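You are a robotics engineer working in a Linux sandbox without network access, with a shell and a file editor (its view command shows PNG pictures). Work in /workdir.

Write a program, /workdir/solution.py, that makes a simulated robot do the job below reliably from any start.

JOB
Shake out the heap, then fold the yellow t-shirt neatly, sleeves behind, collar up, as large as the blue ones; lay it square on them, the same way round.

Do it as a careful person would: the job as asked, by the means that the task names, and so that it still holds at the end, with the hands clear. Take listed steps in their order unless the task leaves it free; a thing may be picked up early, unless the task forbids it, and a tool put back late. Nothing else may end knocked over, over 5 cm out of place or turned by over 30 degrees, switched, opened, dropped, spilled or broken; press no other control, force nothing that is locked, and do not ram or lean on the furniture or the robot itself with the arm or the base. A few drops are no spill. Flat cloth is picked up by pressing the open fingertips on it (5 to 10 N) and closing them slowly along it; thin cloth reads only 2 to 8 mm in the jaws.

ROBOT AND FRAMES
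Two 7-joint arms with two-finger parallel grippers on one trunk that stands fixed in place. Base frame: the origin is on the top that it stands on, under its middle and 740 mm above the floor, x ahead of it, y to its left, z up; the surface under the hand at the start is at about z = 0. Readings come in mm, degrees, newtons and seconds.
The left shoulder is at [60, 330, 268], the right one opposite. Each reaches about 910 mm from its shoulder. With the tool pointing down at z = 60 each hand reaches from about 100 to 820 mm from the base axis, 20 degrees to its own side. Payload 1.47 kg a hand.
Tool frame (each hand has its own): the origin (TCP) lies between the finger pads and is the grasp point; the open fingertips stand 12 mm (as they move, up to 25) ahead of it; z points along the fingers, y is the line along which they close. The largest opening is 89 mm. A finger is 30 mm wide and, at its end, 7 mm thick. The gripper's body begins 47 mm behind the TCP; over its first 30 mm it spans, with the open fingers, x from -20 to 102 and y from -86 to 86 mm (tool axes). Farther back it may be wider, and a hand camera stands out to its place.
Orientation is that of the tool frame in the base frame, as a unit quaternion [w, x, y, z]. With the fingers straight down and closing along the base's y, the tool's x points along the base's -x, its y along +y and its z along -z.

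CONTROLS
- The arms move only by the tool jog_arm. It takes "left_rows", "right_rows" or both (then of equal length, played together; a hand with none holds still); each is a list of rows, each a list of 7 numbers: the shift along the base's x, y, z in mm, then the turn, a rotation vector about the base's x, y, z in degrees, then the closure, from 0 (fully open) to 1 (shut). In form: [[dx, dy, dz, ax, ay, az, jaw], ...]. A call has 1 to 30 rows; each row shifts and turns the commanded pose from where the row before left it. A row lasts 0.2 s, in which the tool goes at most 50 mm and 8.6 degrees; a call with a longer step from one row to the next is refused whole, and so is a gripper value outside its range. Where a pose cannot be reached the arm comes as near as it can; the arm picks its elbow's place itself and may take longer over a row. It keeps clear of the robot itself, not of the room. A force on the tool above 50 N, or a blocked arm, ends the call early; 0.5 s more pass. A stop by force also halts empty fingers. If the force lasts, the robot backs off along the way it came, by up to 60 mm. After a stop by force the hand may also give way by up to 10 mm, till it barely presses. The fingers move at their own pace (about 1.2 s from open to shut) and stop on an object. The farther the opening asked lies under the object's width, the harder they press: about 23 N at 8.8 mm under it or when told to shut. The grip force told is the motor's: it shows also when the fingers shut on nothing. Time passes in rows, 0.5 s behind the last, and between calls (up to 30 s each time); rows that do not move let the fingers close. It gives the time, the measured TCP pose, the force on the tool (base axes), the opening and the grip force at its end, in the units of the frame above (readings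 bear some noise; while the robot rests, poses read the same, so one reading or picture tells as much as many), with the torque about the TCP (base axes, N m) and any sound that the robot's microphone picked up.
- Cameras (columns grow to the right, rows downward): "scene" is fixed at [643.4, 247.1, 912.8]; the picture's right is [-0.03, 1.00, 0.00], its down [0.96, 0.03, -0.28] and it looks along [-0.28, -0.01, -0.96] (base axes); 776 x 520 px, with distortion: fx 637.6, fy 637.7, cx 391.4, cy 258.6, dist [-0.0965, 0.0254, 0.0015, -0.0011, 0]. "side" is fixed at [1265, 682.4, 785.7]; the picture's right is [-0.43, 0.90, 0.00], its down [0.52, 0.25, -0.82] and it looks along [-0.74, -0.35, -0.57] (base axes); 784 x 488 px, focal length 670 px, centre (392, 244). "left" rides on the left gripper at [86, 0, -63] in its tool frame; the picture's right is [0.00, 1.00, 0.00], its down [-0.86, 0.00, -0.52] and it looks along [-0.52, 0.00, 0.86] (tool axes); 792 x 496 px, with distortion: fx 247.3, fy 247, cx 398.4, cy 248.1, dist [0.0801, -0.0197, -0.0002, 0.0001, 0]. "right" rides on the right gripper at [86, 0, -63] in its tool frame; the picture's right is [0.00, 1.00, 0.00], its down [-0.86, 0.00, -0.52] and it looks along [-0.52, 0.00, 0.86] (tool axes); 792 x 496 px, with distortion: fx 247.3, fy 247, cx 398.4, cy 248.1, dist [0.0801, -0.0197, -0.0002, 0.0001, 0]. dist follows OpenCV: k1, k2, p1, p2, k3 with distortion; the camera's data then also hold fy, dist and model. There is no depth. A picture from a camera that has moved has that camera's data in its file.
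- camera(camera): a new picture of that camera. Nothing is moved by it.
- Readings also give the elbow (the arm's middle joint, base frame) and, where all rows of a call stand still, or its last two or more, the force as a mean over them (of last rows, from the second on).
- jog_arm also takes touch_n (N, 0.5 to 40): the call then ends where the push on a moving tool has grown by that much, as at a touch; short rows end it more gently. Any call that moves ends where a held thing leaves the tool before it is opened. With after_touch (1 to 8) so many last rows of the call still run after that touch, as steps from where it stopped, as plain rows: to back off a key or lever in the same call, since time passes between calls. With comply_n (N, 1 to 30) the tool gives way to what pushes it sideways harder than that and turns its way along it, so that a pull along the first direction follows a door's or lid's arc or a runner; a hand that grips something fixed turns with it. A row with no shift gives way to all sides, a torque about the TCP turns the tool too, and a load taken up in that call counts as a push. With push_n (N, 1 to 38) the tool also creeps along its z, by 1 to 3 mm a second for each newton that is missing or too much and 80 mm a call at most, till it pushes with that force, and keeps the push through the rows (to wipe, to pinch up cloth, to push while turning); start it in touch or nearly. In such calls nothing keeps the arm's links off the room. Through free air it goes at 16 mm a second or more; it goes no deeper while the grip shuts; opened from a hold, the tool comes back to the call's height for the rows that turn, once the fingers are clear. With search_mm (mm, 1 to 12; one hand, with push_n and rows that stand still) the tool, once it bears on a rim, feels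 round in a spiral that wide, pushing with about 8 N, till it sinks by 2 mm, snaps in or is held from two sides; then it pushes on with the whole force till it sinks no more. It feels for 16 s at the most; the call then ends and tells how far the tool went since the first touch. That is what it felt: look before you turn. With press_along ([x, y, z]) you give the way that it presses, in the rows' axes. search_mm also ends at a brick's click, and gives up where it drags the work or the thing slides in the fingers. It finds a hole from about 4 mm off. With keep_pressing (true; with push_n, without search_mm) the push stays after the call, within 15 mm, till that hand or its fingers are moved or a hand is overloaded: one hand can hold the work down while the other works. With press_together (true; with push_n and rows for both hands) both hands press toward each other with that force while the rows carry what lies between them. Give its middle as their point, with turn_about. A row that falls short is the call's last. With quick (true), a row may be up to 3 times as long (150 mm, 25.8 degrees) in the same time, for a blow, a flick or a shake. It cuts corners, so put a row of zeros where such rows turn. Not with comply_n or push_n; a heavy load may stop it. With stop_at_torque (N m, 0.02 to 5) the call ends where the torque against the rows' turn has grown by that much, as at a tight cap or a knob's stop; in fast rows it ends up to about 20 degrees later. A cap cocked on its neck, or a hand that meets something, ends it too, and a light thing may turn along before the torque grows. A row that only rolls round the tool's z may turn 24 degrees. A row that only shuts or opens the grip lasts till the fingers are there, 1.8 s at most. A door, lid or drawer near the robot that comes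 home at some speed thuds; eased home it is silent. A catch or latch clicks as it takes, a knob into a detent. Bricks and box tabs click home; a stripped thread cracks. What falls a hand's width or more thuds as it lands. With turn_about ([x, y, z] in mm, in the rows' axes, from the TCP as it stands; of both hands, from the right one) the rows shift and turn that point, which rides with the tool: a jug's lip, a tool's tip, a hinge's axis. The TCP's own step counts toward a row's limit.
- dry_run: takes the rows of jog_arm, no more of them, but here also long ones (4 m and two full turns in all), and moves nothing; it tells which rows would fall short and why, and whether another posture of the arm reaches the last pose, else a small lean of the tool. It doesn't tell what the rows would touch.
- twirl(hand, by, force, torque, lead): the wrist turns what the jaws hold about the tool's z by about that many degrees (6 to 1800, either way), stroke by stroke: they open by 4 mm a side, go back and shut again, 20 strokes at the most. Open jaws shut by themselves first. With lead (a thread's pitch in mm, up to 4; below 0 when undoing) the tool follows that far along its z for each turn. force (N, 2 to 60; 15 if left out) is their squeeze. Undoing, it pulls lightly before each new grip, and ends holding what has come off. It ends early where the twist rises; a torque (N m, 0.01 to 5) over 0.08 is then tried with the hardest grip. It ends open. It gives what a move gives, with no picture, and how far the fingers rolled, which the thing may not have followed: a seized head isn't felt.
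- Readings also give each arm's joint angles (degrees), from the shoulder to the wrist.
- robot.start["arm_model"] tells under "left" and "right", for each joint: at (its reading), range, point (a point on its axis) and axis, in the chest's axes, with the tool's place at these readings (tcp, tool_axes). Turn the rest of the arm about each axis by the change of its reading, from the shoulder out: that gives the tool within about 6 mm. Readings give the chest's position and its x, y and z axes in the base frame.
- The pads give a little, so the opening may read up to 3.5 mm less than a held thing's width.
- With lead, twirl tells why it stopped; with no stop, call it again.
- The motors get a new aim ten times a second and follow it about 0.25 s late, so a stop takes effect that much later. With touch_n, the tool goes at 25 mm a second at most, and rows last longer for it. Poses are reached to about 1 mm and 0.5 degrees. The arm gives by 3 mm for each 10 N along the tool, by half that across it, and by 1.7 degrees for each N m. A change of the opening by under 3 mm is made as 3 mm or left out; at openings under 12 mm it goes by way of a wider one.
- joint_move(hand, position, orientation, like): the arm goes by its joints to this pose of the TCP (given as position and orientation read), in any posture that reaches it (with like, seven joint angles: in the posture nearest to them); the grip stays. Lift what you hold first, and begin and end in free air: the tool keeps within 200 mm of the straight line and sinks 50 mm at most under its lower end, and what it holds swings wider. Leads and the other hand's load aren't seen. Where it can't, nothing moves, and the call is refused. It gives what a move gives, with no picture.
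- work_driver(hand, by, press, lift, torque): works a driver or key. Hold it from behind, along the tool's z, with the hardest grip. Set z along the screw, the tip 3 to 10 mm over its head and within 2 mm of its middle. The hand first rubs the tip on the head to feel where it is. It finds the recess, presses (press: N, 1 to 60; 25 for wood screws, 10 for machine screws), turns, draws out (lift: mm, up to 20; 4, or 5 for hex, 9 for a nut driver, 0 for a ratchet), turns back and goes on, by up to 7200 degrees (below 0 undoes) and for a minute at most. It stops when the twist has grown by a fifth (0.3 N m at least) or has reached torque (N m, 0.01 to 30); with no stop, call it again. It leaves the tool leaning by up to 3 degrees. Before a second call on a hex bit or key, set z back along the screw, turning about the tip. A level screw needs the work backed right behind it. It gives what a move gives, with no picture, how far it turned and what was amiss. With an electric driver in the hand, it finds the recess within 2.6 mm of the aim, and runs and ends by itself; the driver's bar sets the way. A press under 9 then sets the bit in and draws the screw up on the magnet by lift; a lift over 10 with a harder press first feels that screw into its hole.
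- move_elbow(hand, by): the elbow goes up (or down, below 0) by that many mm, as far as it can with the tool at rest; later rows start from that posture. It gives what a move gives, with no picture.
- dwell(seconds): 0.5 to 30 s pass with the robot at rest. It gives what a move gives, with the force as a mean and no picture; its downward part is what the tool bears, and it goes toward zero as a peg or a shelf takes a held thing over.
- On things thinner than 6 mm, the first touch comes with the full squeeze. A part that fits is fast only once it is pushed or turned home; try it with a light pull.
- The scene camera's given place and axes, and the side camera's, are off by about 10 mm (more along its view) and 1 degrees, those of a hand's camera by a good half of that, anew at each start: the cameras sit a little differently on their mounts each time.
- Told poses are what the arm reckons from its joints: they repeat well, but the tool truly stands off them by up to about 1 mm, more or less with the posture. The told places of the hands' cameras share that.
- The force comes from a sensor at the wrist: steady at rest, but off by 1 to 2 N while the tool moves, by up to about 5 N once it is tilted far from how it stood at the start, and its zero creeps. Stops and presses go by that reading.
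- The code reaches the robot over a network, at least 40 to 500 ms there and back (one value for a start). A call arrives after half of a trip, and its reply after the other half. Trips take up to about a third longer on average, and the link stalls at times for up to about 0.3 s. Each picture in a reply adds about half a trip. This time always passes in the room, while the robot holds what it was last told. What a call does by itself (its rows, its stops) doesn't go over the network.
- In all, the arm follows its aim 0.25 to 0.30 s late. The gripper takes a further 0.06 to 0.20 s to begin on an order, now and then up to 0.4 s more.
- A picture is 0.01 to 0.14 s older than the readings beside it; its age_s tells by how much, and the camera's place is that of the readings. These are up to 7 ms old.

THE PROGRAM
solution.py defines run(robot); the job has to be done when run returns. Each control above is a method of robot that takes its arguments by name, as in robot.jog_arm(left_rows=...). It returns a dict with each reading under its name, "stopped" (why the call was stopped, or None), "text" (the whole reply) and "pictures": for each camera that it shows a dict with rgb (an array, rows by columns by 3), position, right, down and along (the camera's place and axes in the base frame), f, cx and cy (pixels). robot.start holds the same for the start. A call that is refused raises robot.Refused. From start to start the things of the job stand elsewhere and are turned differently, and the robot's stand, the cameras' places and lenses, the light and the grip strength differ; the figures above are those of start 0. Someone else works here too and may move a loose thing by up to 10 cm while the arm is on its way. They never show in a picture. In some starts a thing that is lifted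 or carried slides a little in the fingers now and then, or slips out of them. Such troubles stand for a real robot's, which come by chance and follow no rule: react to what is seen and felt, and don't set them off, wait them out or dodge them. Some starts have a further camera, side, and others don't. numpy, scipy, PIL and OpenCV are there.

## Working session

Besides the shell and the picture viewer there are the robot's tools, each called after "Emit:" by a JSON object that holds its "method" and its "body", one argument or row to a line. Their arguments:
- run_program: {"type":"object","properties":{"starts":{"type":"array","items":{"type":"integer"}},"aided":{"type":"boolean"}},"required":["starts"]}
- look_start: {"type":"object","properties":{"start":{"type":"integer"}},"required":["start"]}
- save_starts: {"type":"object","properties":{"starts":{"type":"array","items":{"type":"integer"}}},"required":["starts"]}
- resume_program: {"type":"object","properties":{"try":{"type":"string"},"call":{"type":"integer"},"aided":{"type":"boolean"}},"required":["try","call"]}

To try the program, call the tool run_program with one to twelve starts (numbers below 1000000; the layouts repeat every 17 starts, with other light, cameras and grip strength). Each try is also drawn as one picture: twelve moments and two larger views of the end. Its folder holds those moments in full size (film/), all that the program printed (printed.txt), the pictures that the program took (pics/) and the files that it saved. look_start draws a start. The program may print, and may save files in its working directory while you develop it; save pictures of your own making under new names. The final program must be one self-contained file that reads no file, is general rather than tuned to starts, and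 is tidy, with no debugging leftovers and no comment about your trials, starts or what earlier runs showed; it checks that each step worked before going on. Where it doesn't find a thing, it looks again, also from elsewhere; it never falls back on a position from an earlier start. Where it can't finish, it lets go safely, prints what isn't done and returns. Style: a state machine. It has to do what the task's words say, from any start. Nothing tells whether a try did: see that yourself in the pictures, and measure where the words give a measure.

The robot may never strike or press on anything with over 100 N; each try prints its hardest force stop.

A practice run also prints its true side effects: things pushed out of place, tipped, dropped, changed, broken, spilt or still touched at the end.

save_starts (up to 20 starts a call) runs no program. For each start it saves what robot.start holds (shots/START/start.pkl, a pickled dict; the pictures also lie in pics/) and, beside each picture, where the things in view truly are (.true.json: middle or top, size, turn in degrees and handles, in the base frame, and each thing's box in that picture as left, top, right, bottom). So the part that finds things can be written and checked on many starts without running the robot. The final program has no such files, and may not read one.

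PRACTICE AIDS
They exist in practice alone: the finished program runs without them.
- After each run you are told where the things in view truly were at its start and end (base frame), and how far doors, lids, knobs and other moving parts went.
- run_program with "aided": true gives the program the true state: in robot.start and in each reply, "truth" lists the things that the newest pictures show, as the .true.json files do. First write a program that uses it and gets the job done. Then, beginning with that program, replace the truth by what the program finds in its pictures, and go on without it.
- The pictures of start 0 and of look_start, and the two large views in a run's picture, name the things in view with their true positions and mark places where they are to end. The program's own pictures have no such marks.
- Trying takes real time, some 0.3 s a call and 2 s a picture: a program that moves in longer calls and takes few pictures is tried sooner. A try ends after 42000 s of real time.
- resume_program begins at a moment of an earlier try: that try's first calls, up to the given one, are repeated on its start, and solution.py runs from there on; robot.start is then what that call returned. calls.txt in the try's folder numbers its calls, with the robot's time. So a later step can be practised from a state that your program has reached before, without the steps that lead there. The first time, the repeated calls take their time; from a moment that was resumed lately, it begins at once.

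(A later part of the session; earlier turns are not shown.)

View /tmp/m.jpg

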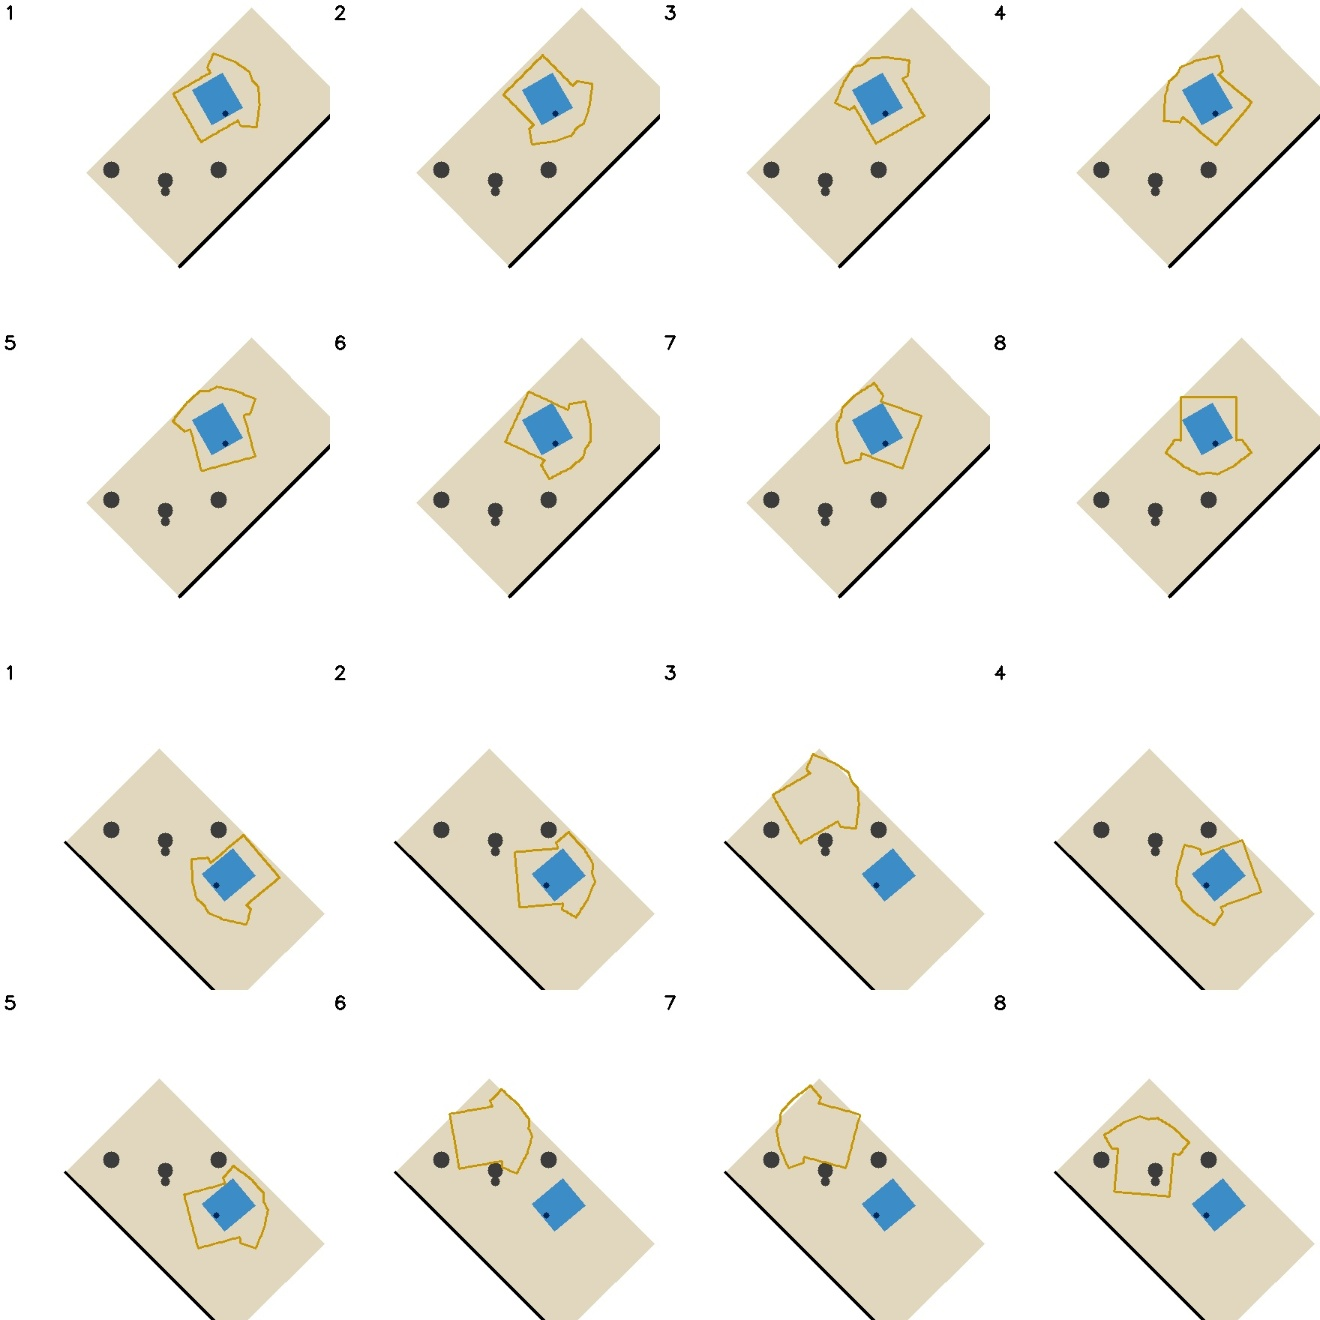

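```bash
cd /workdir; export OPENBLAS_NUM_THREADS=1; sed -i 's/for p in ((0,20),(0,440),/for p in ((0,20),(0,440),(0,120),(0,240),(0,340),(100,250),(-100,250),/' /tmp/s4.py; sed -i 's/F,m=F\[m>-25\],m\[m>-25\]/F,m=F[m>-35],m[m>-35]/' /tmp/s4.py
python /tmp/s4.py 14 > /tmp/o14.txt & python /tmp/s4.py 15 > /tmp/o15.txt; wait; cat /tmp/o14.txt; echo; cat /tmp/o15.txt; python -c "
import cv2,numpy as np
cv2.imwrite('/tmp/m.jpg',cv2.resize(np.vstack([cv2.imread('/tmp/s14.jpg'),cv2.imread('/tmp/s15.jpg')]),None,fx=.75,fy=.75))"
```

```text
1 [ 128. -268.] 60.0 margin 37 half 24 sides [15, 11, 34, 27] carry 32
2 [-148. -100.] 10.0 margin 49 half 86 sides [4, 4, 35, 32] carry 82
3 [212. 176.] 270.0 margin 4 half 16 sides [41, 10, 3, 1] carry 8
4 [152. 176.] 295.0 margin 5 half 5 sides [40, 33, 3, 0] carry 7
5 [488.  20.] 210.0 margin 2 half 16 sides [27, 27, 3, 1] carry 30
6 [ 176. -232.] 80.0 margin 0 half 12 sides [3, 0, 55, 22] carry 20
7 [548. -28.] 205.0 margin -20 half 7 sides [3, 3, 3, 2] carry 31
8 [ 44. 212.] 290.0 margin 19 half 40 sides [36, 36, 13, 10] carry 74

1 [128. 236.] 300.0 margin 17 half 11 sides [40, 16, 7, 4] carry 16
2 [176. 248.] 280.0 margin 9 half 15 sides [46, 18, 4, 1] carry 28
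3 [ 176. -172.] 75.0 margin 6 half 7 sides [3, 0, 52, 22] carry 6
4 [-148.   80.] 355.0 margin 54 half 89 sides [40, 39, 12, 12] carry 86
5 [-508. -556.] 100.0 margin 24 half 41 sides [9, 1, 41, 22] carry 42
6 [-448. -124.] 240.0 margin 36 half 41 sides [55, 55, 16, 2] carry 19
7 [-520. -196.] 30.0 margin 26 half 39 sides [35, 4, 46, 46] carry 5
8 [ 116. -220.] 60.0 margin -3 half 10 sides [7, 4, 40, 15] carry 13
```

View /tmp/m.jpg

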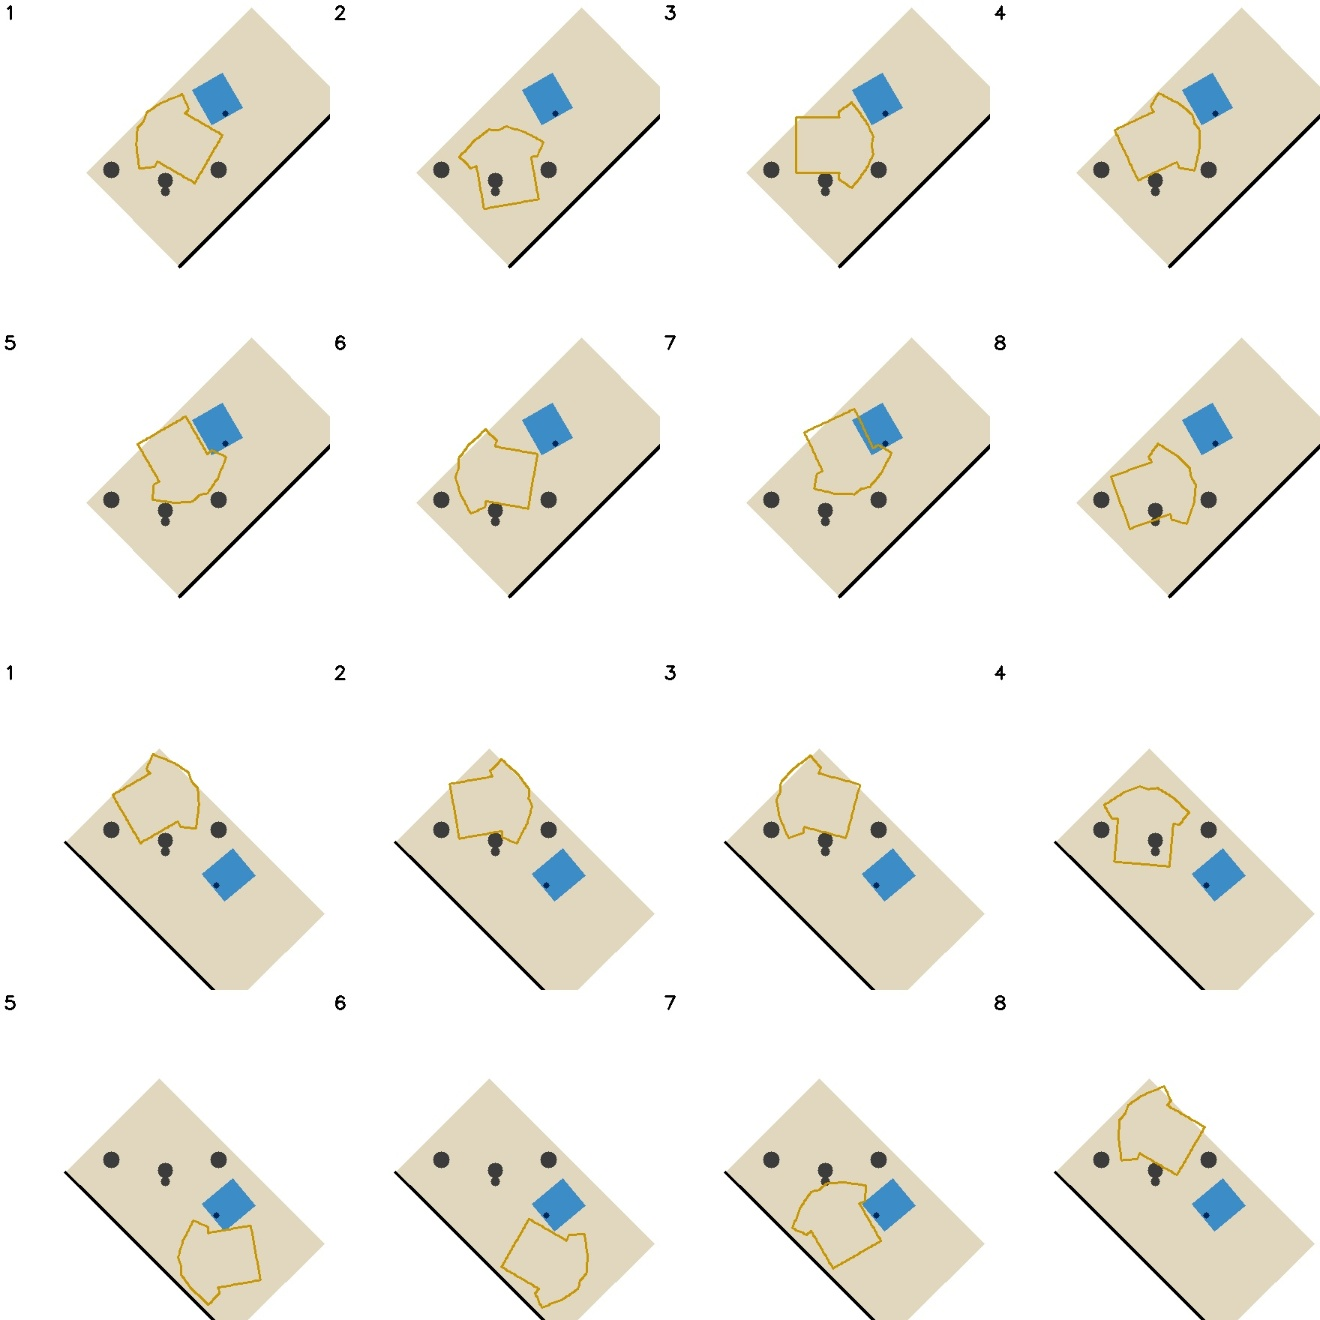

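```bash
cd /workdir; export OPENBLAS_NUM_THREADS=1; cat > /tmp/e2.py <<'EOF'
import sys; sys.path.insert(0,'/workdir/dev')
from ed import edit
edit('src/f_plans.py',
('''    def side(self, outline, frame, side, line, second, stopgaps=()):
        """Courses that fold a side in along a line: by its hem and its sleeve, at once if both hands can reach,
        or else by where it still sticks out most. A single hand may take the edge as much farther up as a stopgap tells."""
''','''    def side(self, outline, frame, side, line, second):
        """Courses that fold a side in along a line: by its hem and its sleeve, at once if both hands can reach,
        or else by where it still sticks out most. A single hand may take the edge a little farther up or down."""
'''),
('''            targets = (target(up + shift, depth, height, SINGLY * (up == hem)) for shift in (0, *stopgaps))
            return first_of(map(self.plan, filter(None, targets)))
''','''            for shift in (0, -30, 30, -55, 55, 80):
                targets = target(up + shift, depth, height, SINGLY * (up == hem))
                course = self.plan(targets) if targets else None
                if course:
                    course.makeshift = abs(shift) / 6
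                    return course
            raise NoWay("the arms cannot fold the side in where the shirt lies")
'''),
('''        courses = [course] if course else [singly(*edge) for edge in edges]
        if not all(courses):
            raise NoWay("the arms cannot fold the side in where the shirt lies")
        return courses
''','''        return [course] if course else [singly(*edge) for edge in edges]
'''),
('max(course.strain - 3, 0) + 4 for course','max(course.strain - 3, 0) + course.makeshift + 4 for course'),
('''        costs = np.full(u.size, 80.0)
        costs[np.flatnonzero(usable)[roomy]] = np.minimum(cramped.max(1)[roomy] + folder.cost(frames) + carrier.cost(folded), 80)
        nearby = ndi.uniform_filter(costs.reshape(u.shape), 3, mode=["nearest", "nearest", "wrap"])
''','''        costs = np.full(u.size, 250.0)
        costs[np.flatnonzero(usable)[roomy]] = cramped.max(1)[roomy] + folder.cost(frames) + carrier.cost(folded)
        nearby = ndi.uniform_filter(np.minimum(costs, costs.min() + 65).reshape(u.shape), 3, mode=["nearest", "nearest", "wrap"])
'''))
edit('src/b_arm.py',('''        self.grips = self.settled''','''        self.makeshift = 0.0    # how much worse its grips are than those first wished for
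        self.grips = self.settled'''))
edit('src/i_job.py',(', len(self.folds) == 2, STOPGAPS)',', len(self.folds) == 2)'),('STOPGAPS = (-30, 30, -55, 55, 80)\n',''))
edit('src/a_geom.py',('''def first_of(options):
    """The first option that there is, or None."""
    return next(filter(None, options), None)


''',''))
EOF
python /tmp/e2.py; grep -n first_of src/*.py dev/*.py; cat > /tmp/s5.py <<'EOF'
import sys; sys.path.insert(0,'/workdir/dev')
from spots import *
import hooks,lib
i=int(sys.argv[1]); h=handler(i); room=h.room; folder,carrier=Folder(h,SIZE),Carrier(h,SIZE); t=time.time()
S=Spots(h,folder,carrier); print('time %.0f'%(time.time()-t),'home',S.home.origin,S.home.angle)
ims=[]
for side in (1,-1):
    for c,l in S.layings(dict.fromkeys(HANDS),HOLDS['HH'],{side:S.folding})[:4]:
        k=S.nearness(l.spot).argmax(); print(side,l.spot.origin[:2].round(),l.spot.angle,'lift',l.lift,'cost %.0f folding %.0f proven %.1f'%(c,S.folding[k],S.proven[k]),'hold',S.holding[HOLDS['HH']][:,k].round())
        im,px=canvas(h); cv2.polylines(im,[px(l.spot.at(pattern()))],True,(0,150,200),2)
        for a,col in zip(HANDS,((255,0,0),(0,0,255))): cv2.polylines(im,[px(l.path(a,315))],False,col,2)
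        ims.append(im)
cv2.imwrite(f'/tmp/s{i}.jpg',np.vstack([np.hstack(ims[j:j+4]) for j in range(0,len(ims),4)]))
EOF
python /tmp/s5.py 14 > /tmp/o14.txt & python /tmp/s5.py 15 > /tmp/o15.txt; wait; cat /tmp/o14.txt; echo; cat /tmp/o15.txt; python -c "
import cv2,numpy as np
cv2.imwrite('/tmp/m.jpg',cv2.resize(np.vstack([cv2.imread('/tmp/s14.jpg'),cv2.imread('/tmp/s15.jpg')]),None,fx=.75,fy=.75))"
```

```text
  REHEARSE [157, 205] 300 folding -22.0 8s
  REHEARSE [115, -262] 36 folding -14.0 11s
time 25 home [ 114.6 -261.6    0. ] 36.0
1 [ 412. -219.] 120.0 lift 1 cost 9 folding -7 proven 0.0 hold [27. 19.]
1 [ 475. -156.] 132.0 lift 1 cost 18 folding -6 proven 0.0 hold [60. 60.]
1 [ 412. -219.] 120.0 lift 0.74 cost 19 folding -7 proven 0.0 hold [27. 19.]
1 [ 475. -156.] 132.0 lift 0.74 cost 26 folding -6 proven 0.0 hold [60. 60.]
-1 [ 115. -262.] 36.0 lift 1 cost -0 folding -14 proven 1.0 hold [50.  9.]
-1 [ 412. -219.] 120.0 lift 1 cost 6 folding -7 proven 0.0 hold [27. 19.]
-1 [ 136. -283.] 48.0 lift 1 cost 8 folding -0 proven 0.4 hold [33. 15.]
-1 [ 115. -262.] 36.0 lift 0.74 cost 14 folding -14 proven 1.0 hold [50.  9.]

  REHEARSE [113, 260] 312 folding -2.5 21s
  REHEARSE FAILED the arms cannot bring the folded shirt to the pile from there 92s
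  REHEARSE FAILED the arms cannot fold the shirt in half where it lies 11s
time 132 home [113.1 260.2   0. ] 312.0
1 [304. 197.] 252.0 lift 1 cost 13 folding -16 proven 0.0 hold [35. 33.]
1 [198. 260.] 276.0 lift 1 cost 27 folding -11 proven 0.0 hold [60. 60.]
1 [219. 239.] 264.0 lift 1 cost 36 folding -1 proven 0.0 hold [55. 60.]
1 [346.  69.] 192.0 lift 0.87 cost 43 folding 22 proven 0.0 hold [ 1. 24.]
-1 [113. 260.] 312.0 lift 1 cost 0 folding -10 proven 1.0 hold [60. 41.]
-1 [156. 260.] 288.0 lift 1 cost 2 folding -23 proven 0.0 hold [60. 60.]
-1 [-608. -291.] 24.0 lift 0.87 cost 9 folding -30 proven 0.0 hold [44. 34.]
-1 [177. 239.] 276.0 lift 1 cost 9 folding -20 proven 0.0 hold [27. 39.]
```

View /tmp/m.jpg

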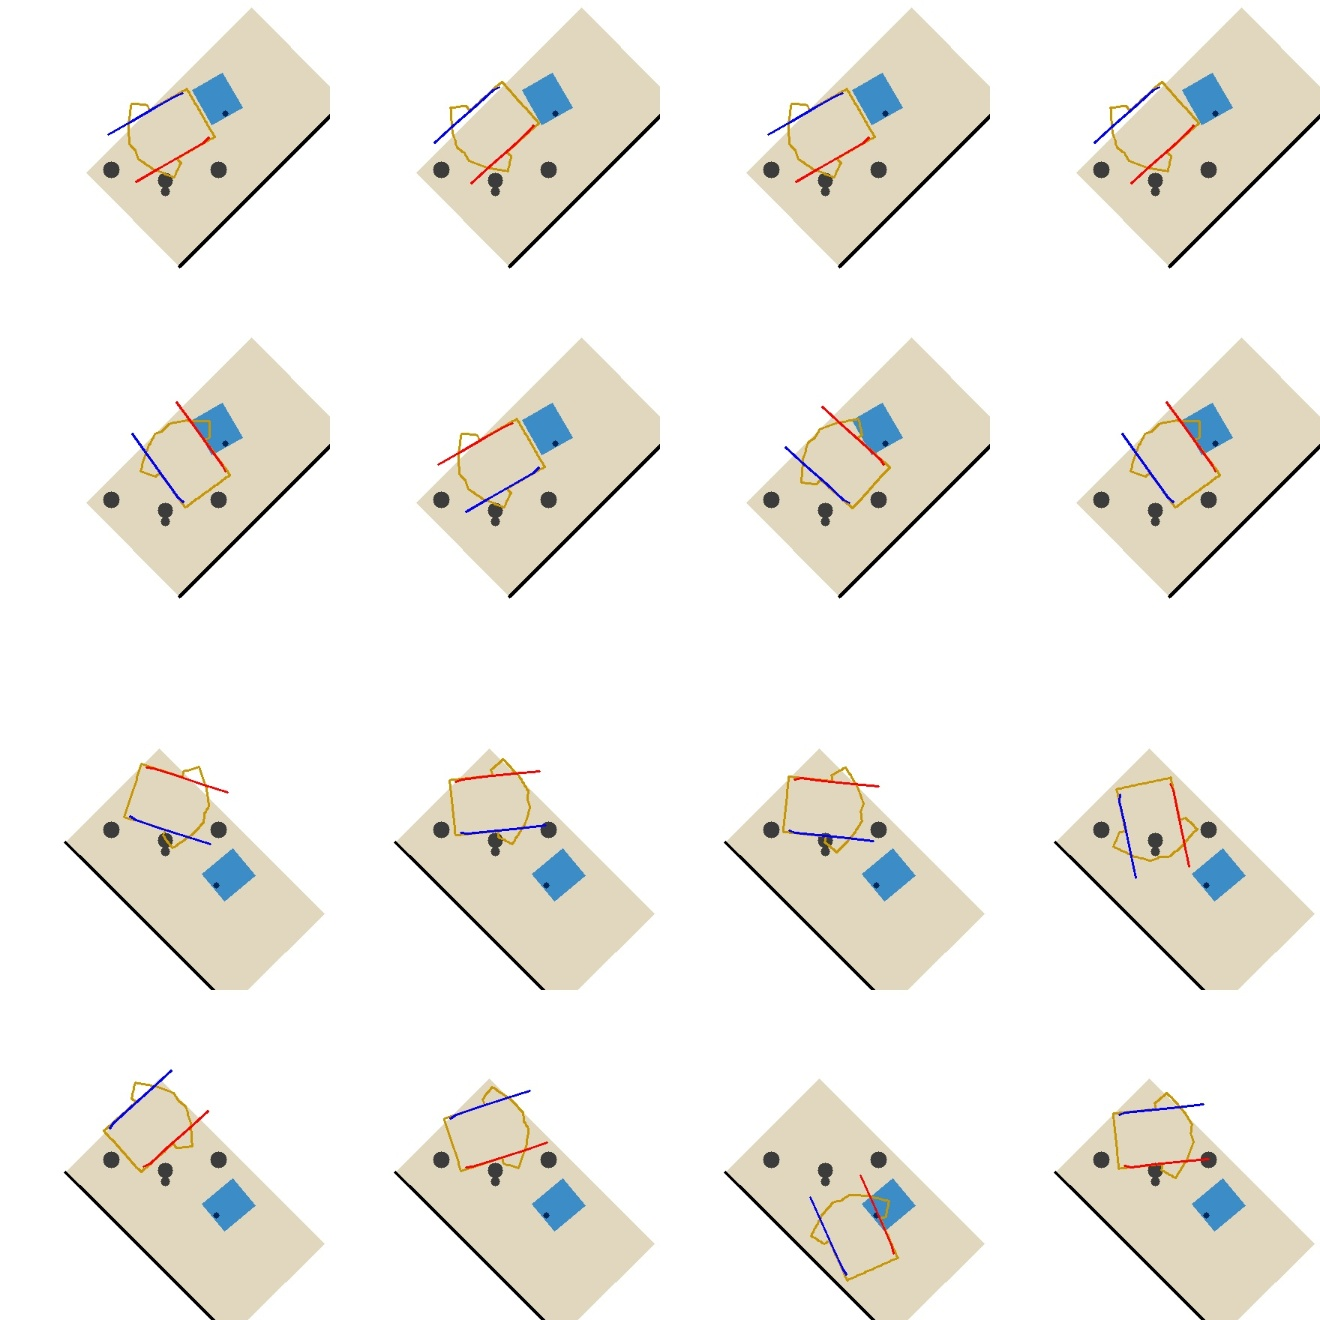

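```bash
cd /workdir; export OPENBLAS_NUM_THREADS=1; sed -n 80,140p dev/mock.py; (B1=1 ELL=10 MOST=16 timeout 560 dev/mk.sh 14 &  B1=1 ELL=10 MOST=16 timeout 560 dev/mk.sh 15; wait); for i in 14 15; do echo == $i; grep -v "NECK\|AIM\|profile\|PINCH" /tmp/mock_$i.txt | cut -c1-210 | head -70; done
```

```text
        lum=(.55+.45*n)*cv2.remap(BAND,np.stack([a[...,0]+280,a[...,1]+10+500*(a[...,3]>1.5)],-1).astype('f4'),None,cv2.INTER_LINEAR)
        m=((g[...,:2]-o)/2).astype('f4'); zc=cv2.remap(z,m,None,cv2.INTER_NEAREST,borderValue=-1); lum=cv2.remap(lum.astype('f4'),m,None,cv2.INTER_LINEAR); m=ok&(zc>0)&(zc>zp-3)
        im[m]=lum[m][:,None]*[150,122,32]; p['rgb']=np.clip(im+s.rng.normal(size=im.shape),0,255).astype('u1'); s.t+=.2
        return dict(stopped=None,text='',pictures={camera:p},truth=[])
def flat_start(m):
    import hooks
    fp=Job.find_pile
    def find_pile(s):
        r=fp(s); s.spread=None; s.folds={}; s.plan_ahead(); f=s.spots.home; f=Frame(f.origin+m.rng.normal(size=3)*10,f.angle+m.rng.normal()*3); c=m.c
        p=f.at(c.uv*[-1,1]); c.set(p+UP*(c.th*(1-.55*c.side)+m.room.ground(p))[:,None]); c.settle(); s.expected=f.at(pattern()); s.shaker.used=[(HOLDS['HH'],1e5)]; s.eyes.face=lambda f:1; Job.find_pile=fp; return r
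    Job.find_pile=find_pile
if __name__=='__main__':
    import hooks
    for a in sys.argv[1:]:
        i,seed=(list(map(int,a.split(':')))+[0])[:2]; d=f'/tmp/mock/{i}'; os.system(f'rm -rf {d}; mkdir -p {d}'); os.chdir(d); print('=== MOCK',a); t=time.time()
        m=Mock(i,seed,slip=float(os.environ.get('SLIP',0))); hooks.QUIET=True
        if os.environ.get('FLAT'): flat_start(m)
        import b1; (b1 if os.environ.get('B1') else hooks).run(m); loc=m.pile.local(m.c.x[:,:3].astype(float))
        print('=== END',a,'extent',loc.min(0),loc.max(0),'sim %.0f s, real %.0f s'%(m.t,time.time()-t),flush=True)
== 14
=== MOCK 14
room 135.0 309 432
finding the pile of blue shirts
  PILE [ 491.6 -325.3    0. ] 212.0 [225. 262.] 
seeing how the yellow shirt lies
  SEE 1 area 41440 open 0 flat 0 face 0 [] None  clock 10
  REHEARSE FAILED the arms cannot fold the side in where the shirt lies 2s
  REHEARSE FAILED the arms cannot fold the shirt in half where it lies 11s
  REHEARSE FAILED the arms cannot bring the folded shirt to the pile from there 5s
  REHEARSE FAILED the arms cannot fold the shirt in half where it lies 9s
  REHEARSE FAILED the arms cannot fold the shirt in half where it lies 10s
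  REHEARSE FAILED the arms cannot bring the folded shirt to the pile from there 4s
  REHEARSE [223, 184] 276 folding -43.0 11s
  REHEARSE FAILED the arms cannot fold the shirt in half where it lies 10s
  REHEARSE [181, 184] 288 folding -38.2 9s
  REHEARSE [117, 207] 312 folding -33.7 15s
  REHEARSE FAILED the arms cannot fold the side in where the shirt lies 1s
shaking the shirt out
  HOLD one sure 0.04  spot [-95, 210] 324 side 1 keep 0 lift 1 strain 1.4 cost 8 l[238, -23, 9]>[-66, 189, 11] lean 10 3s
seeing how the yellow shirt lies
  SEE 2 area 69164 open 0 flat 0 face 0 [] None  clock 121
shaking the shirt out
  HOLD one sure 0.41  spot [-95, 210] 324 side 1 keep 0 lift 1 strain 3.1 cost 12 l[291, -68, 7]>[-66, 189, 13] lean 6 3s
seeing how the yellow shirt lies
  SEE 3 area 82544 open 0 flat 0 face 0 [] None  clock 137
shaking the shirt out
  HOLD HS sure 0.68  spot [280, -305] 48 side -1 keep 0 lift 1 strain 2.3 cost 15 l[-59, 192, 11]>[132, -125, 13] lean 19 r[351, -17, 7]>[474, -433, 51] lean 6 5s
  STRETCH span 472 1s
seeing how the yellow shirt lies
  SEE 4 area 116048 open 0 flat 0 face 0 [] None  clock 159
shaking the shirt out
  HOLD AA sure 0.87  spot [132, -282] 48 side -1 keep 0 lift 1 strain 4.4 cost 11 l[511, -50, 7]>[44, -155, 10] lean 6 r[538, -311, 49]>[266, -356, 15] lean 9 5s
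  STRETCH span 321 1s
seeing how the yellow shirt lies
  FACE 1 cross 0 call 0 frame [409.1  47.3] 229.5
  SEE 5 area 161708 open 1 flat 0 face 1 [0.3 0.2 1.4 0.3 0.9] ([409, 47], 230)  clock 187
shaking the shirt out
  REHEARSE FAILED the arms cannot fold the side in where the shirt lies 1s
  HOLD swap sure 1.00  spot [280, -263] 60 side -1 keep 1 lift 1 strain 0.4 cost 4 l[284, 131, 8]>[161, -153, 9] lean 19 r[523, -61, 4]>[434, -311, 50] lean 7 12s
  STRETCH span 336 0s
seeing how the yellow shirt lies
  SEE 6 area 99288 open 0 flat 0 face 0 [] None  clock 214
shaking the shirt out
  HOLD HS sure 0.75  spot [280, -305] 48 side -1 keep 0 lift 1 strain 0.4 cost 3 l[148, -167, 8]>[132, -125, 11] lean 8 r[574, -124, 7]>[474, -433, 52] lean 6 5s
  STRETCH span 477 1s
seeing how the yellow shirt lies
  SEE 7 area 107420 open 0 flat 0 face 0 [] None  clock 236
shaking the shirt out
  HOLD AA sure 0.77  spot [132, -282] 48 side -1 keep 0 lift 1 strain 0.4 cost 3 l[492, -84, 7]>[44, -155, 10] lean 6 r[526, -343, 48]>[266, -356, 16] lean 6 6s
  STRETCH span 322 1s
seeing how the yellow shirt lies
  FACE 1 cross 0 call 0 frame [416.1  39.5] 227.8
  SEE 8 area 162716 open 1 flat 1 face 1 [0.4 0.2 0.6 0.5 0.8] ([416, 39], 228)  clock 262
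  REHEARSE FAILED the shirt does not lie on the bare table 1s
  TROUBLE NoWay('the shirt does not lie on the bare table')
shaking the shirt out
  HOLD swap sure 1.00  spot [280, -263] 60 side -1 keep 1 lift 1 strain 0.4 cost 3 l[295, 116, 8]>[161, -153, 9] lean 19 r[527, -74, 4]>[434, -311, 50] lean 7 4s
  STRETCH span 336 0s
seeing how the yellow shirt lies
  SEE 9 area 97840 open 0 flat 0 face 0 [] None  clock 283
shaking the shirt out
  HOLD SS sure 0.63  spot [216, -283] 60 side -1 keep 0 lift 1 strain 2.2 cost 6 l[257, 79, 12]>[35, -138, 9] lean 21 r[551, -117, 7]>[433, -368, 53] lean 6 5s
  STRETCH span 474 1s
seeing how the yellow shirt lies
  SEE 10 area 124080 open 0 flat 0 face 0 [6.5 0.2 1.1 0.1 4.4] ([407, 7], 238)  clock 303
shaking the shirt out
  HOLD HH sure 0.98  spot [409, -180] 120 side 1 keep 0 lift 1 strain 0.5 cost 7 l[261, 67, 12]>[528, -70, 9] lean 22 r[532, -95, 8]>[255, -228, 14] lean 9 5s
  STRETCH span 332 1s
seeing how the yellow shirt lies
  FACE 1 cross 0 call 0 frame [ 403.1 -159.1] 120.4
== 15
=== MOCK 15
room 44.0 429 432
finding the pile of blue shirts
   MOCK clearance -6 jm {'left': (-6, 14, -6, [423.0, 187.0, 298.0]), 'right': (224, 4, 221, [409.0, -216.0, 260.0])}
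  PILE [-205.4 -400.1    0. ] 132.1 [225.3 262.2] 
seeing how the yellow shirt lies
  SEE 1 area 44696 open 0 flat 0 face 0 [] None  clock 11
  REHEARSE FAILED the arms cannot fold the shirt in half where it lies 11s
  REHEARSE FAILED the arms cannot bring the folded shirt to the pile from there 105s
  REHEARSE FAILED the arms cannot fold the shirt in half where it lies 11s
  REHEARSE FAILED the arms cannot fold the shirt in half where it lies 11s
  REHEARSE FAILED the arms cannot fold the side in where the shirt lies 2s
  REHEARSE FAILED the arms cannot fold the shirt in half where it lies 10s
  REHEARSE FAILED the arms cannot bring the folded shirt to the pile from there 98s
  REHEARSE FAILED the arms cannot fold the shirt in half where it lies 11s
  REHEARSE FAILED the arms cannot fold the shirt in half where it lies 10s
  REHEARSE FAILED the arms cannot bring the folded shirt to the pile from there 56s
  REHEARSE FAILED the arms cannot fold the shirt in half where it lies 10s
  REHEARSE FAILED the arms cannot fold the side in where the shirt lies 2s
shaking the shirt out
  HOLD one sure 0.62  spot [351, 24] 204 side 1 keep 0 lift 1 strain 0.2 cost 2 r[246, -165, 12]>[319, 10, 9] lean 22 3s
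seeing how the yellow shirt lies
  SEE 2 area 60372 open 0 flat 0 face 0 [] None  clock 405
shaking the shirt out
  HOLD one sure 0.99  spot [351, 24] 204 side 1 keep 0 lift 1 strain 0.6 cost 6 r[-127, -129, 7]>[319, 10, 10] lean 6 14s
seeing how the yellow shirt lies
  SEE 3 area 66232 open 0 flat 0 face 0 [] None  clock 435
shaking the shirt out
  HOLD AH sure 0.50  spot [-265, 127] 312 side -1 keep 0 lift 1 strain 9.5 cost 37 l[301, 3, 7]>[-74, 251, 15] lean 6 r[-121, -140, 10]>[-409, -50, 11] lean 14 106s
```

```bash
cd /workdir; export OPENBLAS_NUM_THREADS=1; grep -v "NECK\|AIM\|profile\|PINCH" /tmp/mock_14.txt | cut -c1-200 | tail -n +71 | grep -v "^s[eh]"; sed -i 's/s.eyes.face=lambda f:1/s.eyes.face=lambda *f:1/' dev/mock.py; ( (FLAT=1 B1=1 ELL=10 MOST=9 timeout 500 dev/mk.sh 9 13) &  (FLAT=1 B1=1 ELL=10 MOST=9 timeout 500 dev/mk.sh 7 0); wait); for i in 9 13 7 0; do grep -v "NECK\|AIM\|profile\|PINCH\|^[a-z]" /tmp/mock_$i.txt | cut -c1-250 ; done
```

```text
  SEE 11 area 163316 open 1 flat 1 face 1 [0.4 0.3 1.1 0.  0.8] ([403, -159], 120)  clock 326
  REHEARSE FAILED the arms cannot fold the side in where the shirt lies 1s
  TROUBLE NoWay('the arms cannot fold the side in where the shirt lies')
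  REHEARSE FAILED the arms cannot fold the shirt in half where it lies 10s
  REHEARSE FAILED the arms cannot fold the shirt in half where it lies 10s
  HOLD swap sure 1.00 straight spot [579, -182] 240 side 1 keep -1 lift 0.87 strain 0.2 cost 4 l[263, -231, 4]>[433, -138, 11] lean 6 r[536, -74, 4]>[689, -286, 8] lean 6 55s
  SEE 12 area 95236 open 0 flat 0 face 0 [] None  clock 405
  HOLD SS sure 0.49  spot [216, -283] 60 side -1 keep 0 lift 1 strain 1.4 cost 5 l[445, -153, 9]>[35, -138, 10] lean 12 r[597, -543, 7]>[433, -368, 53] lean 6 5s
  STRETCH span 469 1s
  SEE 13 area 102032 open 0 flat 0 face 0 [] None  clock 425
  HOLD AS sure 0.91  spot [174, -282] 60 side -1 keep 0 lift 1 strain 1.0 cost 4 l[381, 9, 8]>[27, -157, 9] lean 7 r[409, -315, 49]>[356, -347, 50] lean 8 5s
  STRETCH span 393 1s
  SEE 14 area 142360 open 0 flat 0 face 0 [5.1 0.  0.6 0.6 2.7] ([366, 85], 234)  clock 444
  HOLD HH sure 0.69  spot [409, -180] 120 side 1 keep 0 lift 1 strain 0.5 cost 7 l[218, 142, 12]>[528, -70, 9] lean 22 r[458, -29, 8]>[255, -228, 14] lean 8 4s
  STRETCH span 331 1s
  FACE -1 cross 0 call 0 frame [ 406.3 -185.9] 119.6
  SEE 15 area 162096 open 1 flat 1 face -1 [0.5 0.4 1.1 0.6 0.9] ([406, -186], 120)  clock 464
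  HOLD swap sure 1.00  spot [469, -456] 24 side -1 keep -1 lift 1 strain 0.8 cost 9 l[519, -85, 4]>[436, -298, 51] lean 6 r[279, -239, 8]>[565, -586, 14] lean 19 7s
  STRETCH span 308 0s
  SEE 16 area 102316 open 0 flat 0 face 0 [] None  clock 486
  HOLD HH sure 1.00  spot [319, -518] 24 side -1 keep -1 lift 1 strain 0.6 cost 12 l[438, -328, 51]>[287, -360, 14] lean 26 r[524, -584, 5]>[415, -647, 11] lean 9 4s
  STRETCH span 334 1s
  FACE 1 cross 0 call 0 frame [ 319.3 -523.3] 26.1
  SEE 17 area 154580 open 1 flat 1 face 1 [ 1.5 -0.   0.7  0.9  1.6] ([319, -523], 26)  clock 506
  REHEARSE FAILED the shirt does not lie on the bare table 1s
  TROUBLE NoWay('the shirt does not lie on the bare table')
  HOLD swap sure 1.00  spot [579, -140] 228 side 1 keep -1 lift 1 strain 1.1 cost 9 l[294, -386, 8]>[439, -60, 10] lean 17 r[403, -643, 3]>[673, -271, 8] lean 6 4s
Not done: the yellow shirt does not lie folded on the pile. Stopped while shaking the shirt out: the shirt has been handled 16 times.
=== END 14 extent [-343.8 -209.6] [111.9 256.9] sim 809 s, real 525 s
=== MOCK 9
  REHEARSE FAILED the arms cannot fold the shirt in half where it lies 8s
  REHEARSE FAILED the arms cannot fold the shirt in half where it lies 10s
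  REHEARSE [445, -397] 108 folding -8.8 22s
  PILE [-159.2  118.4    0. ] 63.0 [231.1 268.8] 
  SEE 1 area 174120 open 1 flat 1 face 1 [ 0.2  0.2  0.  -0.  -0.2] ([428, -410], 105)  clock 74
  REHEARSE FAILED the arms cannot bring the folded shirt to the pile from there 28s
  TROUBLE NoWay('the arms cannot bring the folded shirt to the pile from there')
  REHEARSE [230, -17] 324 folding -5.6 31s
  HOLD HH sure 1.00 straight spot [230, -17] 324 side -1 keep -1 lift 0.87 strain 0.4 cost 6 l[271, -442, 11]>[347, 84, 14] lean 29 r[580, -360, 4]>[170, -159, 15] lean 6 36s
  SEE 2 area 163892 open 1 flat 0 face 1 [1.1 0.2 0.6 0.7 0.7] ([236, -19], 328)  clock 155
  HOLD HH sure 1.00  spot [188, -17] 324 side -1 keep -1 lift 0.87 strain 0.5 cost 11 l[350, 85, 5]>[309, 90, 13] lean 9 r[167, -150, 9]>[124, -165, 15] lean 22 6s
  STRETCH span 337 1s
  SEE 3 area 162596 open 1 flat 1 face 1 [0.3 0.2 1.  0.7 0.9] ([192, -12], 329)  clock 170
  REHEARSE FAILED the arms cannot fold the shirt in half where it lies 13s
  TROUBLE NoWay('the arms cannot fold the shirt in half where it lies')
  REHEARSE [272, 68] 312 folding -3.3 23s
  HOLD HH sure 1.00  spot [272, 68] 312 side -1 keep -1 lift 0.87 strain 2.1 cost 12 l[294, 91, 9]>[412, 148, 8] lean 22 r[122, -150, 9]>[178, -63, 9] lean 22 33s
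  STRETCH span 337 1s
  SEE 4 area 160636 open 1 flat 1 face 1 [0.5 0.2 0.9 0.7 1. ] ([278, 69], 317)  clock 229
  REHEARSE [278, 69] 316 folding 3.7 18s
  FOLDS {1: 106} FOLD_SIDE [278, 69] 316.7 
  TAKE 10 keys strain 0.1 cost 2 l[180, -55, 5]>[242, 11, 14] lean 7 r[348, -286, 9]>[481, -144, 12] lean 22
  FOLDS {1: 91, -1: 120} FOLD_SIDE [278, 67] 316.6 
  TAKE 10 keys strain 1.5 cost 2 r[682, -94, 9]>[637, -142, 25] lean 24
  FOLDS {1: 89, -1: 120} FOLD_SIDE [282, 70] 316.4 
  TAKE 10 keys strain 0.4 cost 1 r[689, -113, 8]>[660, -143, 24] lean 16
  FOLDS {1: 88, -1: 120} FOLD_SIDE [282, 69] 316.0 
  TAKE 10 keys strain 1.1 cost 1 l[587, -5, 7]>[544, -50, 25] lean 14
  FOLDS {1: 87, -1: 120} FOLD_SIDE [280, 68] 315.8 
  TAKE 10 keys strain 7.7 cost 10 r[610, -5, 9]>[541, -77, 25] lean 22
  GO_ON key 0 strain 7.7 (planned 7.7) dq {'r': [0, 0, 0, 0, 0, 0, 0]} {'r': [63, 27, -31, 110, -24, 25, 79]}
  FOLDS {1: 86, -1: 120} FOLD_SIDE [278, 65] 316.4 
  TAKE 10 keys strain 0.4 cost 1 r[599, -24, 7]>[558, -67, 24] lean 13
  TROUBLE 'a side does not stay folded'
  FOLDS {1: 86, -1: 120} SHAKE_OUT [275, 64] 316.5 
  HOLD AH sure 0.29  spot [190, -357] 36 side -1 keep 0 lift 1 strain 1.8 cost 14 l[250, -11, 7]>[87, -154, 10] lean 6 r[664, -131, 10]>[351, -518, 12] lean 15 6s
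Not done: the yellow shirt does not lie folded on the pile. Stopped while shaking the shirt out: the shirt has been handled 9 times.
=== END 9 extent [405.2 -36.7] [889.  316.9] sim 257 s, real 317 s
=== MOCK 13
  REHEARSE FAILED the arms cannot fold the shirt in half where it lies 11s
  REHEARSE FAILED the arms cannot fold the shirt in half where it lies 13s
  REHEARSE FAILED the arms cannot fold the shirt in half where it lies 11s
  REHEARSE FAILED the arms cannot fold the shirt in half where it lies 9s
  REHEARSE [207, 209] 288 folding -8.1 18s
  REHEARSE FAILED the arms cannot fold the shirt in half where it lies 9s
  PILE [-271.4  165.9    0. ] 29.4 [224.2 261.1] 
  SEE 1 area 179004 open 1 flat 1 face 1 [ 0.5  0.5 -0.  -0.1 -0.6] ([214, 199], 285)  clock 92
  REHEARSE [214, 199] 285 folding -9.7 20s
  FOLDS {1: 102} FOLD_SIDE [214, 199] 285.4 
  TAKE 10 keys strain 0.2 cost 1 r[59, 149, 4]>[176, 181, 13] lean 6
  FOLDS {1: 102} FOLD_SIDE [215, 205] 286.0 
  TAKE 10 keys strain 3.5 cost 25 l[77, 153, 8]>[152, 174, 17] lean 20 r[60, -170, 9]>[336, -91, 16] lean 22
  FOLDS {1: 105, -1: 99} FOLD_SIDE [218, 201] 286.0 
  TAKE 10 keys strain 1.1 cost 6 l[377, 233, 9]>[268, 202, 18] lean 22 r[553, -68, 3]>[280, -146, 30] lean 6
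  FOLDS {1: 104, -1: 97} FOLD_HALF [204, 202] 289.5 
  TAKE 10 keys strain 7.1 cost 37 l[414, -210, 11]>[253, 272, 31] lean 17 r[274, -252, 9]>[125, 227, 32] lean 11
  GO_ON key 0 strain 7.1 (planned 7.1) dq {'l': [0, 0, 0, 0, 0, 0, 0], 'r': [0, 0, 0, 0, 0, 0, 0]} {'l': [60, 52, -32, 65, 60, 90, 89], 'r': [-8, -27, 4, 158, 25, 70, -8]}
  TROUBLE 'the folded shirt is not neat: size'
  PACKET at [234.5 423.7] turn 83.6 size [251.1 268.1] want [224.2 261.1] misfit 433 {'size': 1.22, 'sticking out': 1.14, 'corners': 1.13, 'creases': 0.63, 'collar': 0.25} own [213.4 170.5] 113.1 pile [-270.9  166.2] 29.5 clock 159
  HOLD one sure 0.18  spot [610, -67] 156 side 1 keep 0 lift 1 strain 0.3 cost 2 r[337, 98, 7]>[578, -53, 11] lean 6 2s
=== MOCK 7
   MOCK clearance 6 jm {'left': (6, 14, 6, [490.0, -14.0, 280.0]), 'right': (189, 26, 189, [396.0, -504.0, 279.0])}
  REHEARSE FAILED the arms cannot fold the shirt in half where it lies 10s
  REHEARSE [603, -90] 204 folding -8.4 12s
  PILE [-186.6  155.9    0. ] 51.0 [224.9 261.6] 
  SEE 1 area 167140 open 1 flat 1 face 1 [ 0.4 -0.1  0.1  0.1  0.4] ([602, -93], 199)  clock 45
  REHEARSE [602, -93] 199 folding -4.7 11s
  FOLDS {1: 102} FOLD_SIDE [602, -93] 199.5 
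  TAKE 10 keys strain 0.0 cost 2 l[532, 52, 4]>[567, -45, 13] lean 6 r[198, 23, 5]>[288, -230, 19] lean 9
  FOLDS {1: 94, -1: 111} FOLD_SIDE [604, -91] 199.0 
  TAKE 10 keys strain 0.0 cost 2 l[637, -249, 11]>[609, -167, 15] lean 32 r[368, -433, 7]>[285, -191, 29] lean 13
  FOLDS {1: 94, -1: 102} FOLD_HALF [603, -82] 201.2 
  TROUBLE NoWay('the arms cannot fold the shirt in half where it lies')
  HOLD one sure 0.62  spot [624, -111] 180 side 1 keep 0 lift 1 strain 0.0 cost 1 r[610, -178, 6]>[589, -111, 9] lean 6 2s
  SEE 5 area 60496 open 0 flat 0 face 0 [] None  clock 97
  HOLD HS sure 0.57  spot [540, 16] 228 side 1 keep 0 lift 1 strain 1.4 cost 6 l[157, -89, 8]>[345, 144, 12] lean 9 r[585, -126, 7]>[687, -164, 11] lean 6 5s
  STRETCH span 492 1s
  SEE 6 area 78116 open 0 flat 0 face 0 [] None  clock 115
  HOLD HS sure 0.82  spot [540, 16] 228 side 1 keep 0 lift 1 strain 0.4 cost 7 l[666, -169, 12]>[345, 144, 12] lean 23 r[369, -170, 10]>[687, -164, 10] lean 13 5s
  STRETCH span 408 1s
  SEE 7 area 152188 open 1 flat 0 face 1 [ 2.3 -0.1  0.3  1.6  1.8] ([293, 108], 295)  clock 138
  REHEARSE [264, 165] 276 folding -4.1 29s
  HOLD HH sure 1.00  spot [264, 165] 276 side -1 keep -1 lift 1 strain 2.1 cost 9 l[442, 146, 4]>[424, 147, 10] lean 6 r[225, 37, 7]>[111, 114, 12] lean 13 37s
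  STRETCH span 355 1s
  SEE 8 area 130704 open 1 flat 0 face 1 [ 2.8 -0.3  1.7  1.2  3.8] ([283, 162], 264)  clock 187
  REHEARSE FAILED the arms cannot fold the shirt in half where it lies 8s
  REHEARSE [349, 122] 264 folding -11.6 18s
  HOLD HH sure 1.00  spot [349, 122] 264 side -1 keep -1 lift 0.87 strain 2.7 cost 7 l[395, 127, 4]>[502, 71, 15] lean 6 r[125, 114, 5]>[188, 104, 12] lean 7 39s
  STRETCH span 330 1s
  SEE 9 area 143104 open 1 flat 0 face 1 [ 1.7 -0.1  1.7  0.8  2.6] ([370, 118], 258)  clock 238
  HOLD HH sure 1.00  spot [349, 122] 264 side -1 keep -1 lift 0.87 strain 2.9 cost 7 l[505, 75, 5]>[502, 71, 15] lean 7 r[206, 104, 4]>[188, 104, 11] lean 7 4s
  STRETCH span 342 0s
  SEE 10 area 138364 open 1 flat 0 face 1 [ 1.8 -0.5  1.7  0.8  3.1] ([365, 121], 258)  clock 253
  HOLD HH sure 1.00  spot [349, 122] 264 side -1 keep -1 lift 0.87 strain 3.4 cost 7 l[499, 71, 5]>[502, 71, 15] lean 7 r[203, 108, 4]>[188, 104, 11] lean 7 6s
  STRETCH span 344 0s
  SEE 11 area 143992 open 1 flat 0 face 1 [ 1.1 -0.3  1.4  0.5  2.5] ([345, 116], 263)  clock 269
  HOLD HH sure 1.00  spot [349, 122] 264 side -1 keep -1 lift 0.87 strain 3.4 cost 6 l[496, 73, 5]>[502, 71, 15] lean 7 r[200, 107, 4]>[188, 104, 11] lean 6 6s
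Not done: the yellow shirt does not lie folded on the pile. Stopped while shaking the shirt out: the shirt has been handled 9 times.
=== END 7 extent [ 308.2 -117.4] [802.7 398.5] sim 349 s, real 290 s
=== MOCK 0
   MOCK clearance -12 jm {'left': (-12, 13, -12, [313.0, 442.0, 337.0]), 'right': (167, 4, 167, [390.0, 29.0, 308.0])}
  REHEARSE FAILED the arms cannot fold the shirt in half where it lies 3s
  REHEARSE [262, 407] 348 folding -2.6 15s
  PILE [311.6  45.4   0. ] 125.8 [233.2 271.2] 
  SEE 1 area 175304 open 1 flat 1 face 1 [ 0.3  0.3  0.   0.1 -0.3] ([255, 424], 342)  clock 32
  REHEARSE FAILED the arms cannot bring the folded shirt to the pile from there 4s
  TROUBLE NoWay('the arms cannot bring the folded shirt to the pile from there')
  REHEARSE [262, 407] 348 folding -2.0 10s
  HOLD HH sure 1.00 straight spot [262, 407] 348 side -1 keep -1 lift 1 strain 1.5 cost 8 l[310, 574, 9]>[327, 544, 16] lean 22 r[219, 276, 8]>[266, 257, 12] lean 18 14s
  SEE 2 area 164892 open 1 flat 1 face 1 [0.4 0.4 1.1 0.  0.6] ([286, 402], 346)  clock 59
  REHEARSE [286, 402] 346 folding -4.3 7s
  FOLDS {1: 107} FOLD_SIDE [286, 402] 346.4 
  TAKE 10 keys strain 0.4 cost 5 l[259, 244, 9]>[282, 336, 19] lean 22 r[573, 135, 4]>[610, 287, 17] lean 6
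  FOLDS {1: 95, -1: 118} FOLD_SIDE [284, 401] 346.9 
  TAKE 10 keys strain 0.2 cost 2 l[336, 555, 6]>[316, 471, 17] lean 10
  FOLDS {1: 95, -1: 118} FOLD_SIDE [282, 400] 347.9 
  TAKE 10 keys strain 0.0 cost 0 l[645, 540, 4]>[609, 369, 25] lean 6
  FOLDS {1: 95, -1: 118} FOLD_SIDE [283, 398] 347.9 
  TAKE 10 keys strain 0.1 cost 2 l[339, 559, 6]>[318, 459, 17] lean 10
  FOLDS {1: 95, -1: 132} FOLD_HALF [280, 400] 347.8 
  TAKE 10 keys strain 5.1 cost 20 l[733, 403, 10]>[221, 503, 26] lean 14 r[710, 234, 19]>[178, 349, 32] lean 57
  GO_ON key 0 strain 5.1 (planned 5.1) dq {'l': [0, 0, 0, 0, 0, 0, 0], 'r': [0, 0, 0, 0, 0, 0, 0]} {'l': [-1, 54, -27, 57, 45, 82, -65], 'r': [45, 68, -10, 70, -4, -31, 20]}
  PACKET at [200.7 307.5] turn 39.5 size [240.5 286.1] want [233.2 271.2] misfit 359 {'size': 0.67, 'sticking out': 0.65, 'corners': 0.85, 'creases': 0.0, 'collar': 0.25} own [292.7 411.8] 165.6 pile [311.3  45.1] 126.0 clock 111
  TROUBLE NoWay('the arms cannot bring the folded shirt to the pile from there')
  HOLD one sure 0.36  spot [602, 282] 192 side 1 keep 0 lift 1 strain 0.2 cost 1 r[385, 289, 8]>[568, 274, 13] lean 8 2s
  SEE 9 area 49684 open 0 flat 0 face 0 [] None  clock 127
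  HOLD HS sure 0.40  spot [368, 472] 324 side -1 keep 0 lift 1 strain 0.6 cost 3 l[505, 382, 7]>[532, 637, 10] lean 6 r[278, 242, 7]>[261, 265, 10] lean 6 5s
  STRETCH span 475 2s
  SEE 10 area 116580 open 0 flat 0 face 0 [] None  clock 147
  HOLD HS sure 0.53  spot [326, 471] 336 side -1 keep 0 lift 1 strain 0.2 cost 2 l[544, 613, 7]>[451, 667, 11] lean 6 r[261, 288, 8]>[264, 247, 10] lean 9 18s
  STRETCH span 472 1s
  SEE 11 area 114608 open 0 flat 0 face 0 [] None  clock 179
  HOLD AA sure 0.87  spot [305, 450] 336 side -1 keep 0 lift 1 strain 0.2 cost 10 l[618, 359, 11]>[398, 573, 15] lean 20 r[378, 231, 11]>[275, 299, 12] lean 17 5s
Not done: the yellow shirt does not lie folded on the pile. Stopped while shaking the shirt out: the shirt has been handled 9 times.
=== END 0 extent [70.1 41.7] [543.  454.3] sim 324 s, real 197 s
```

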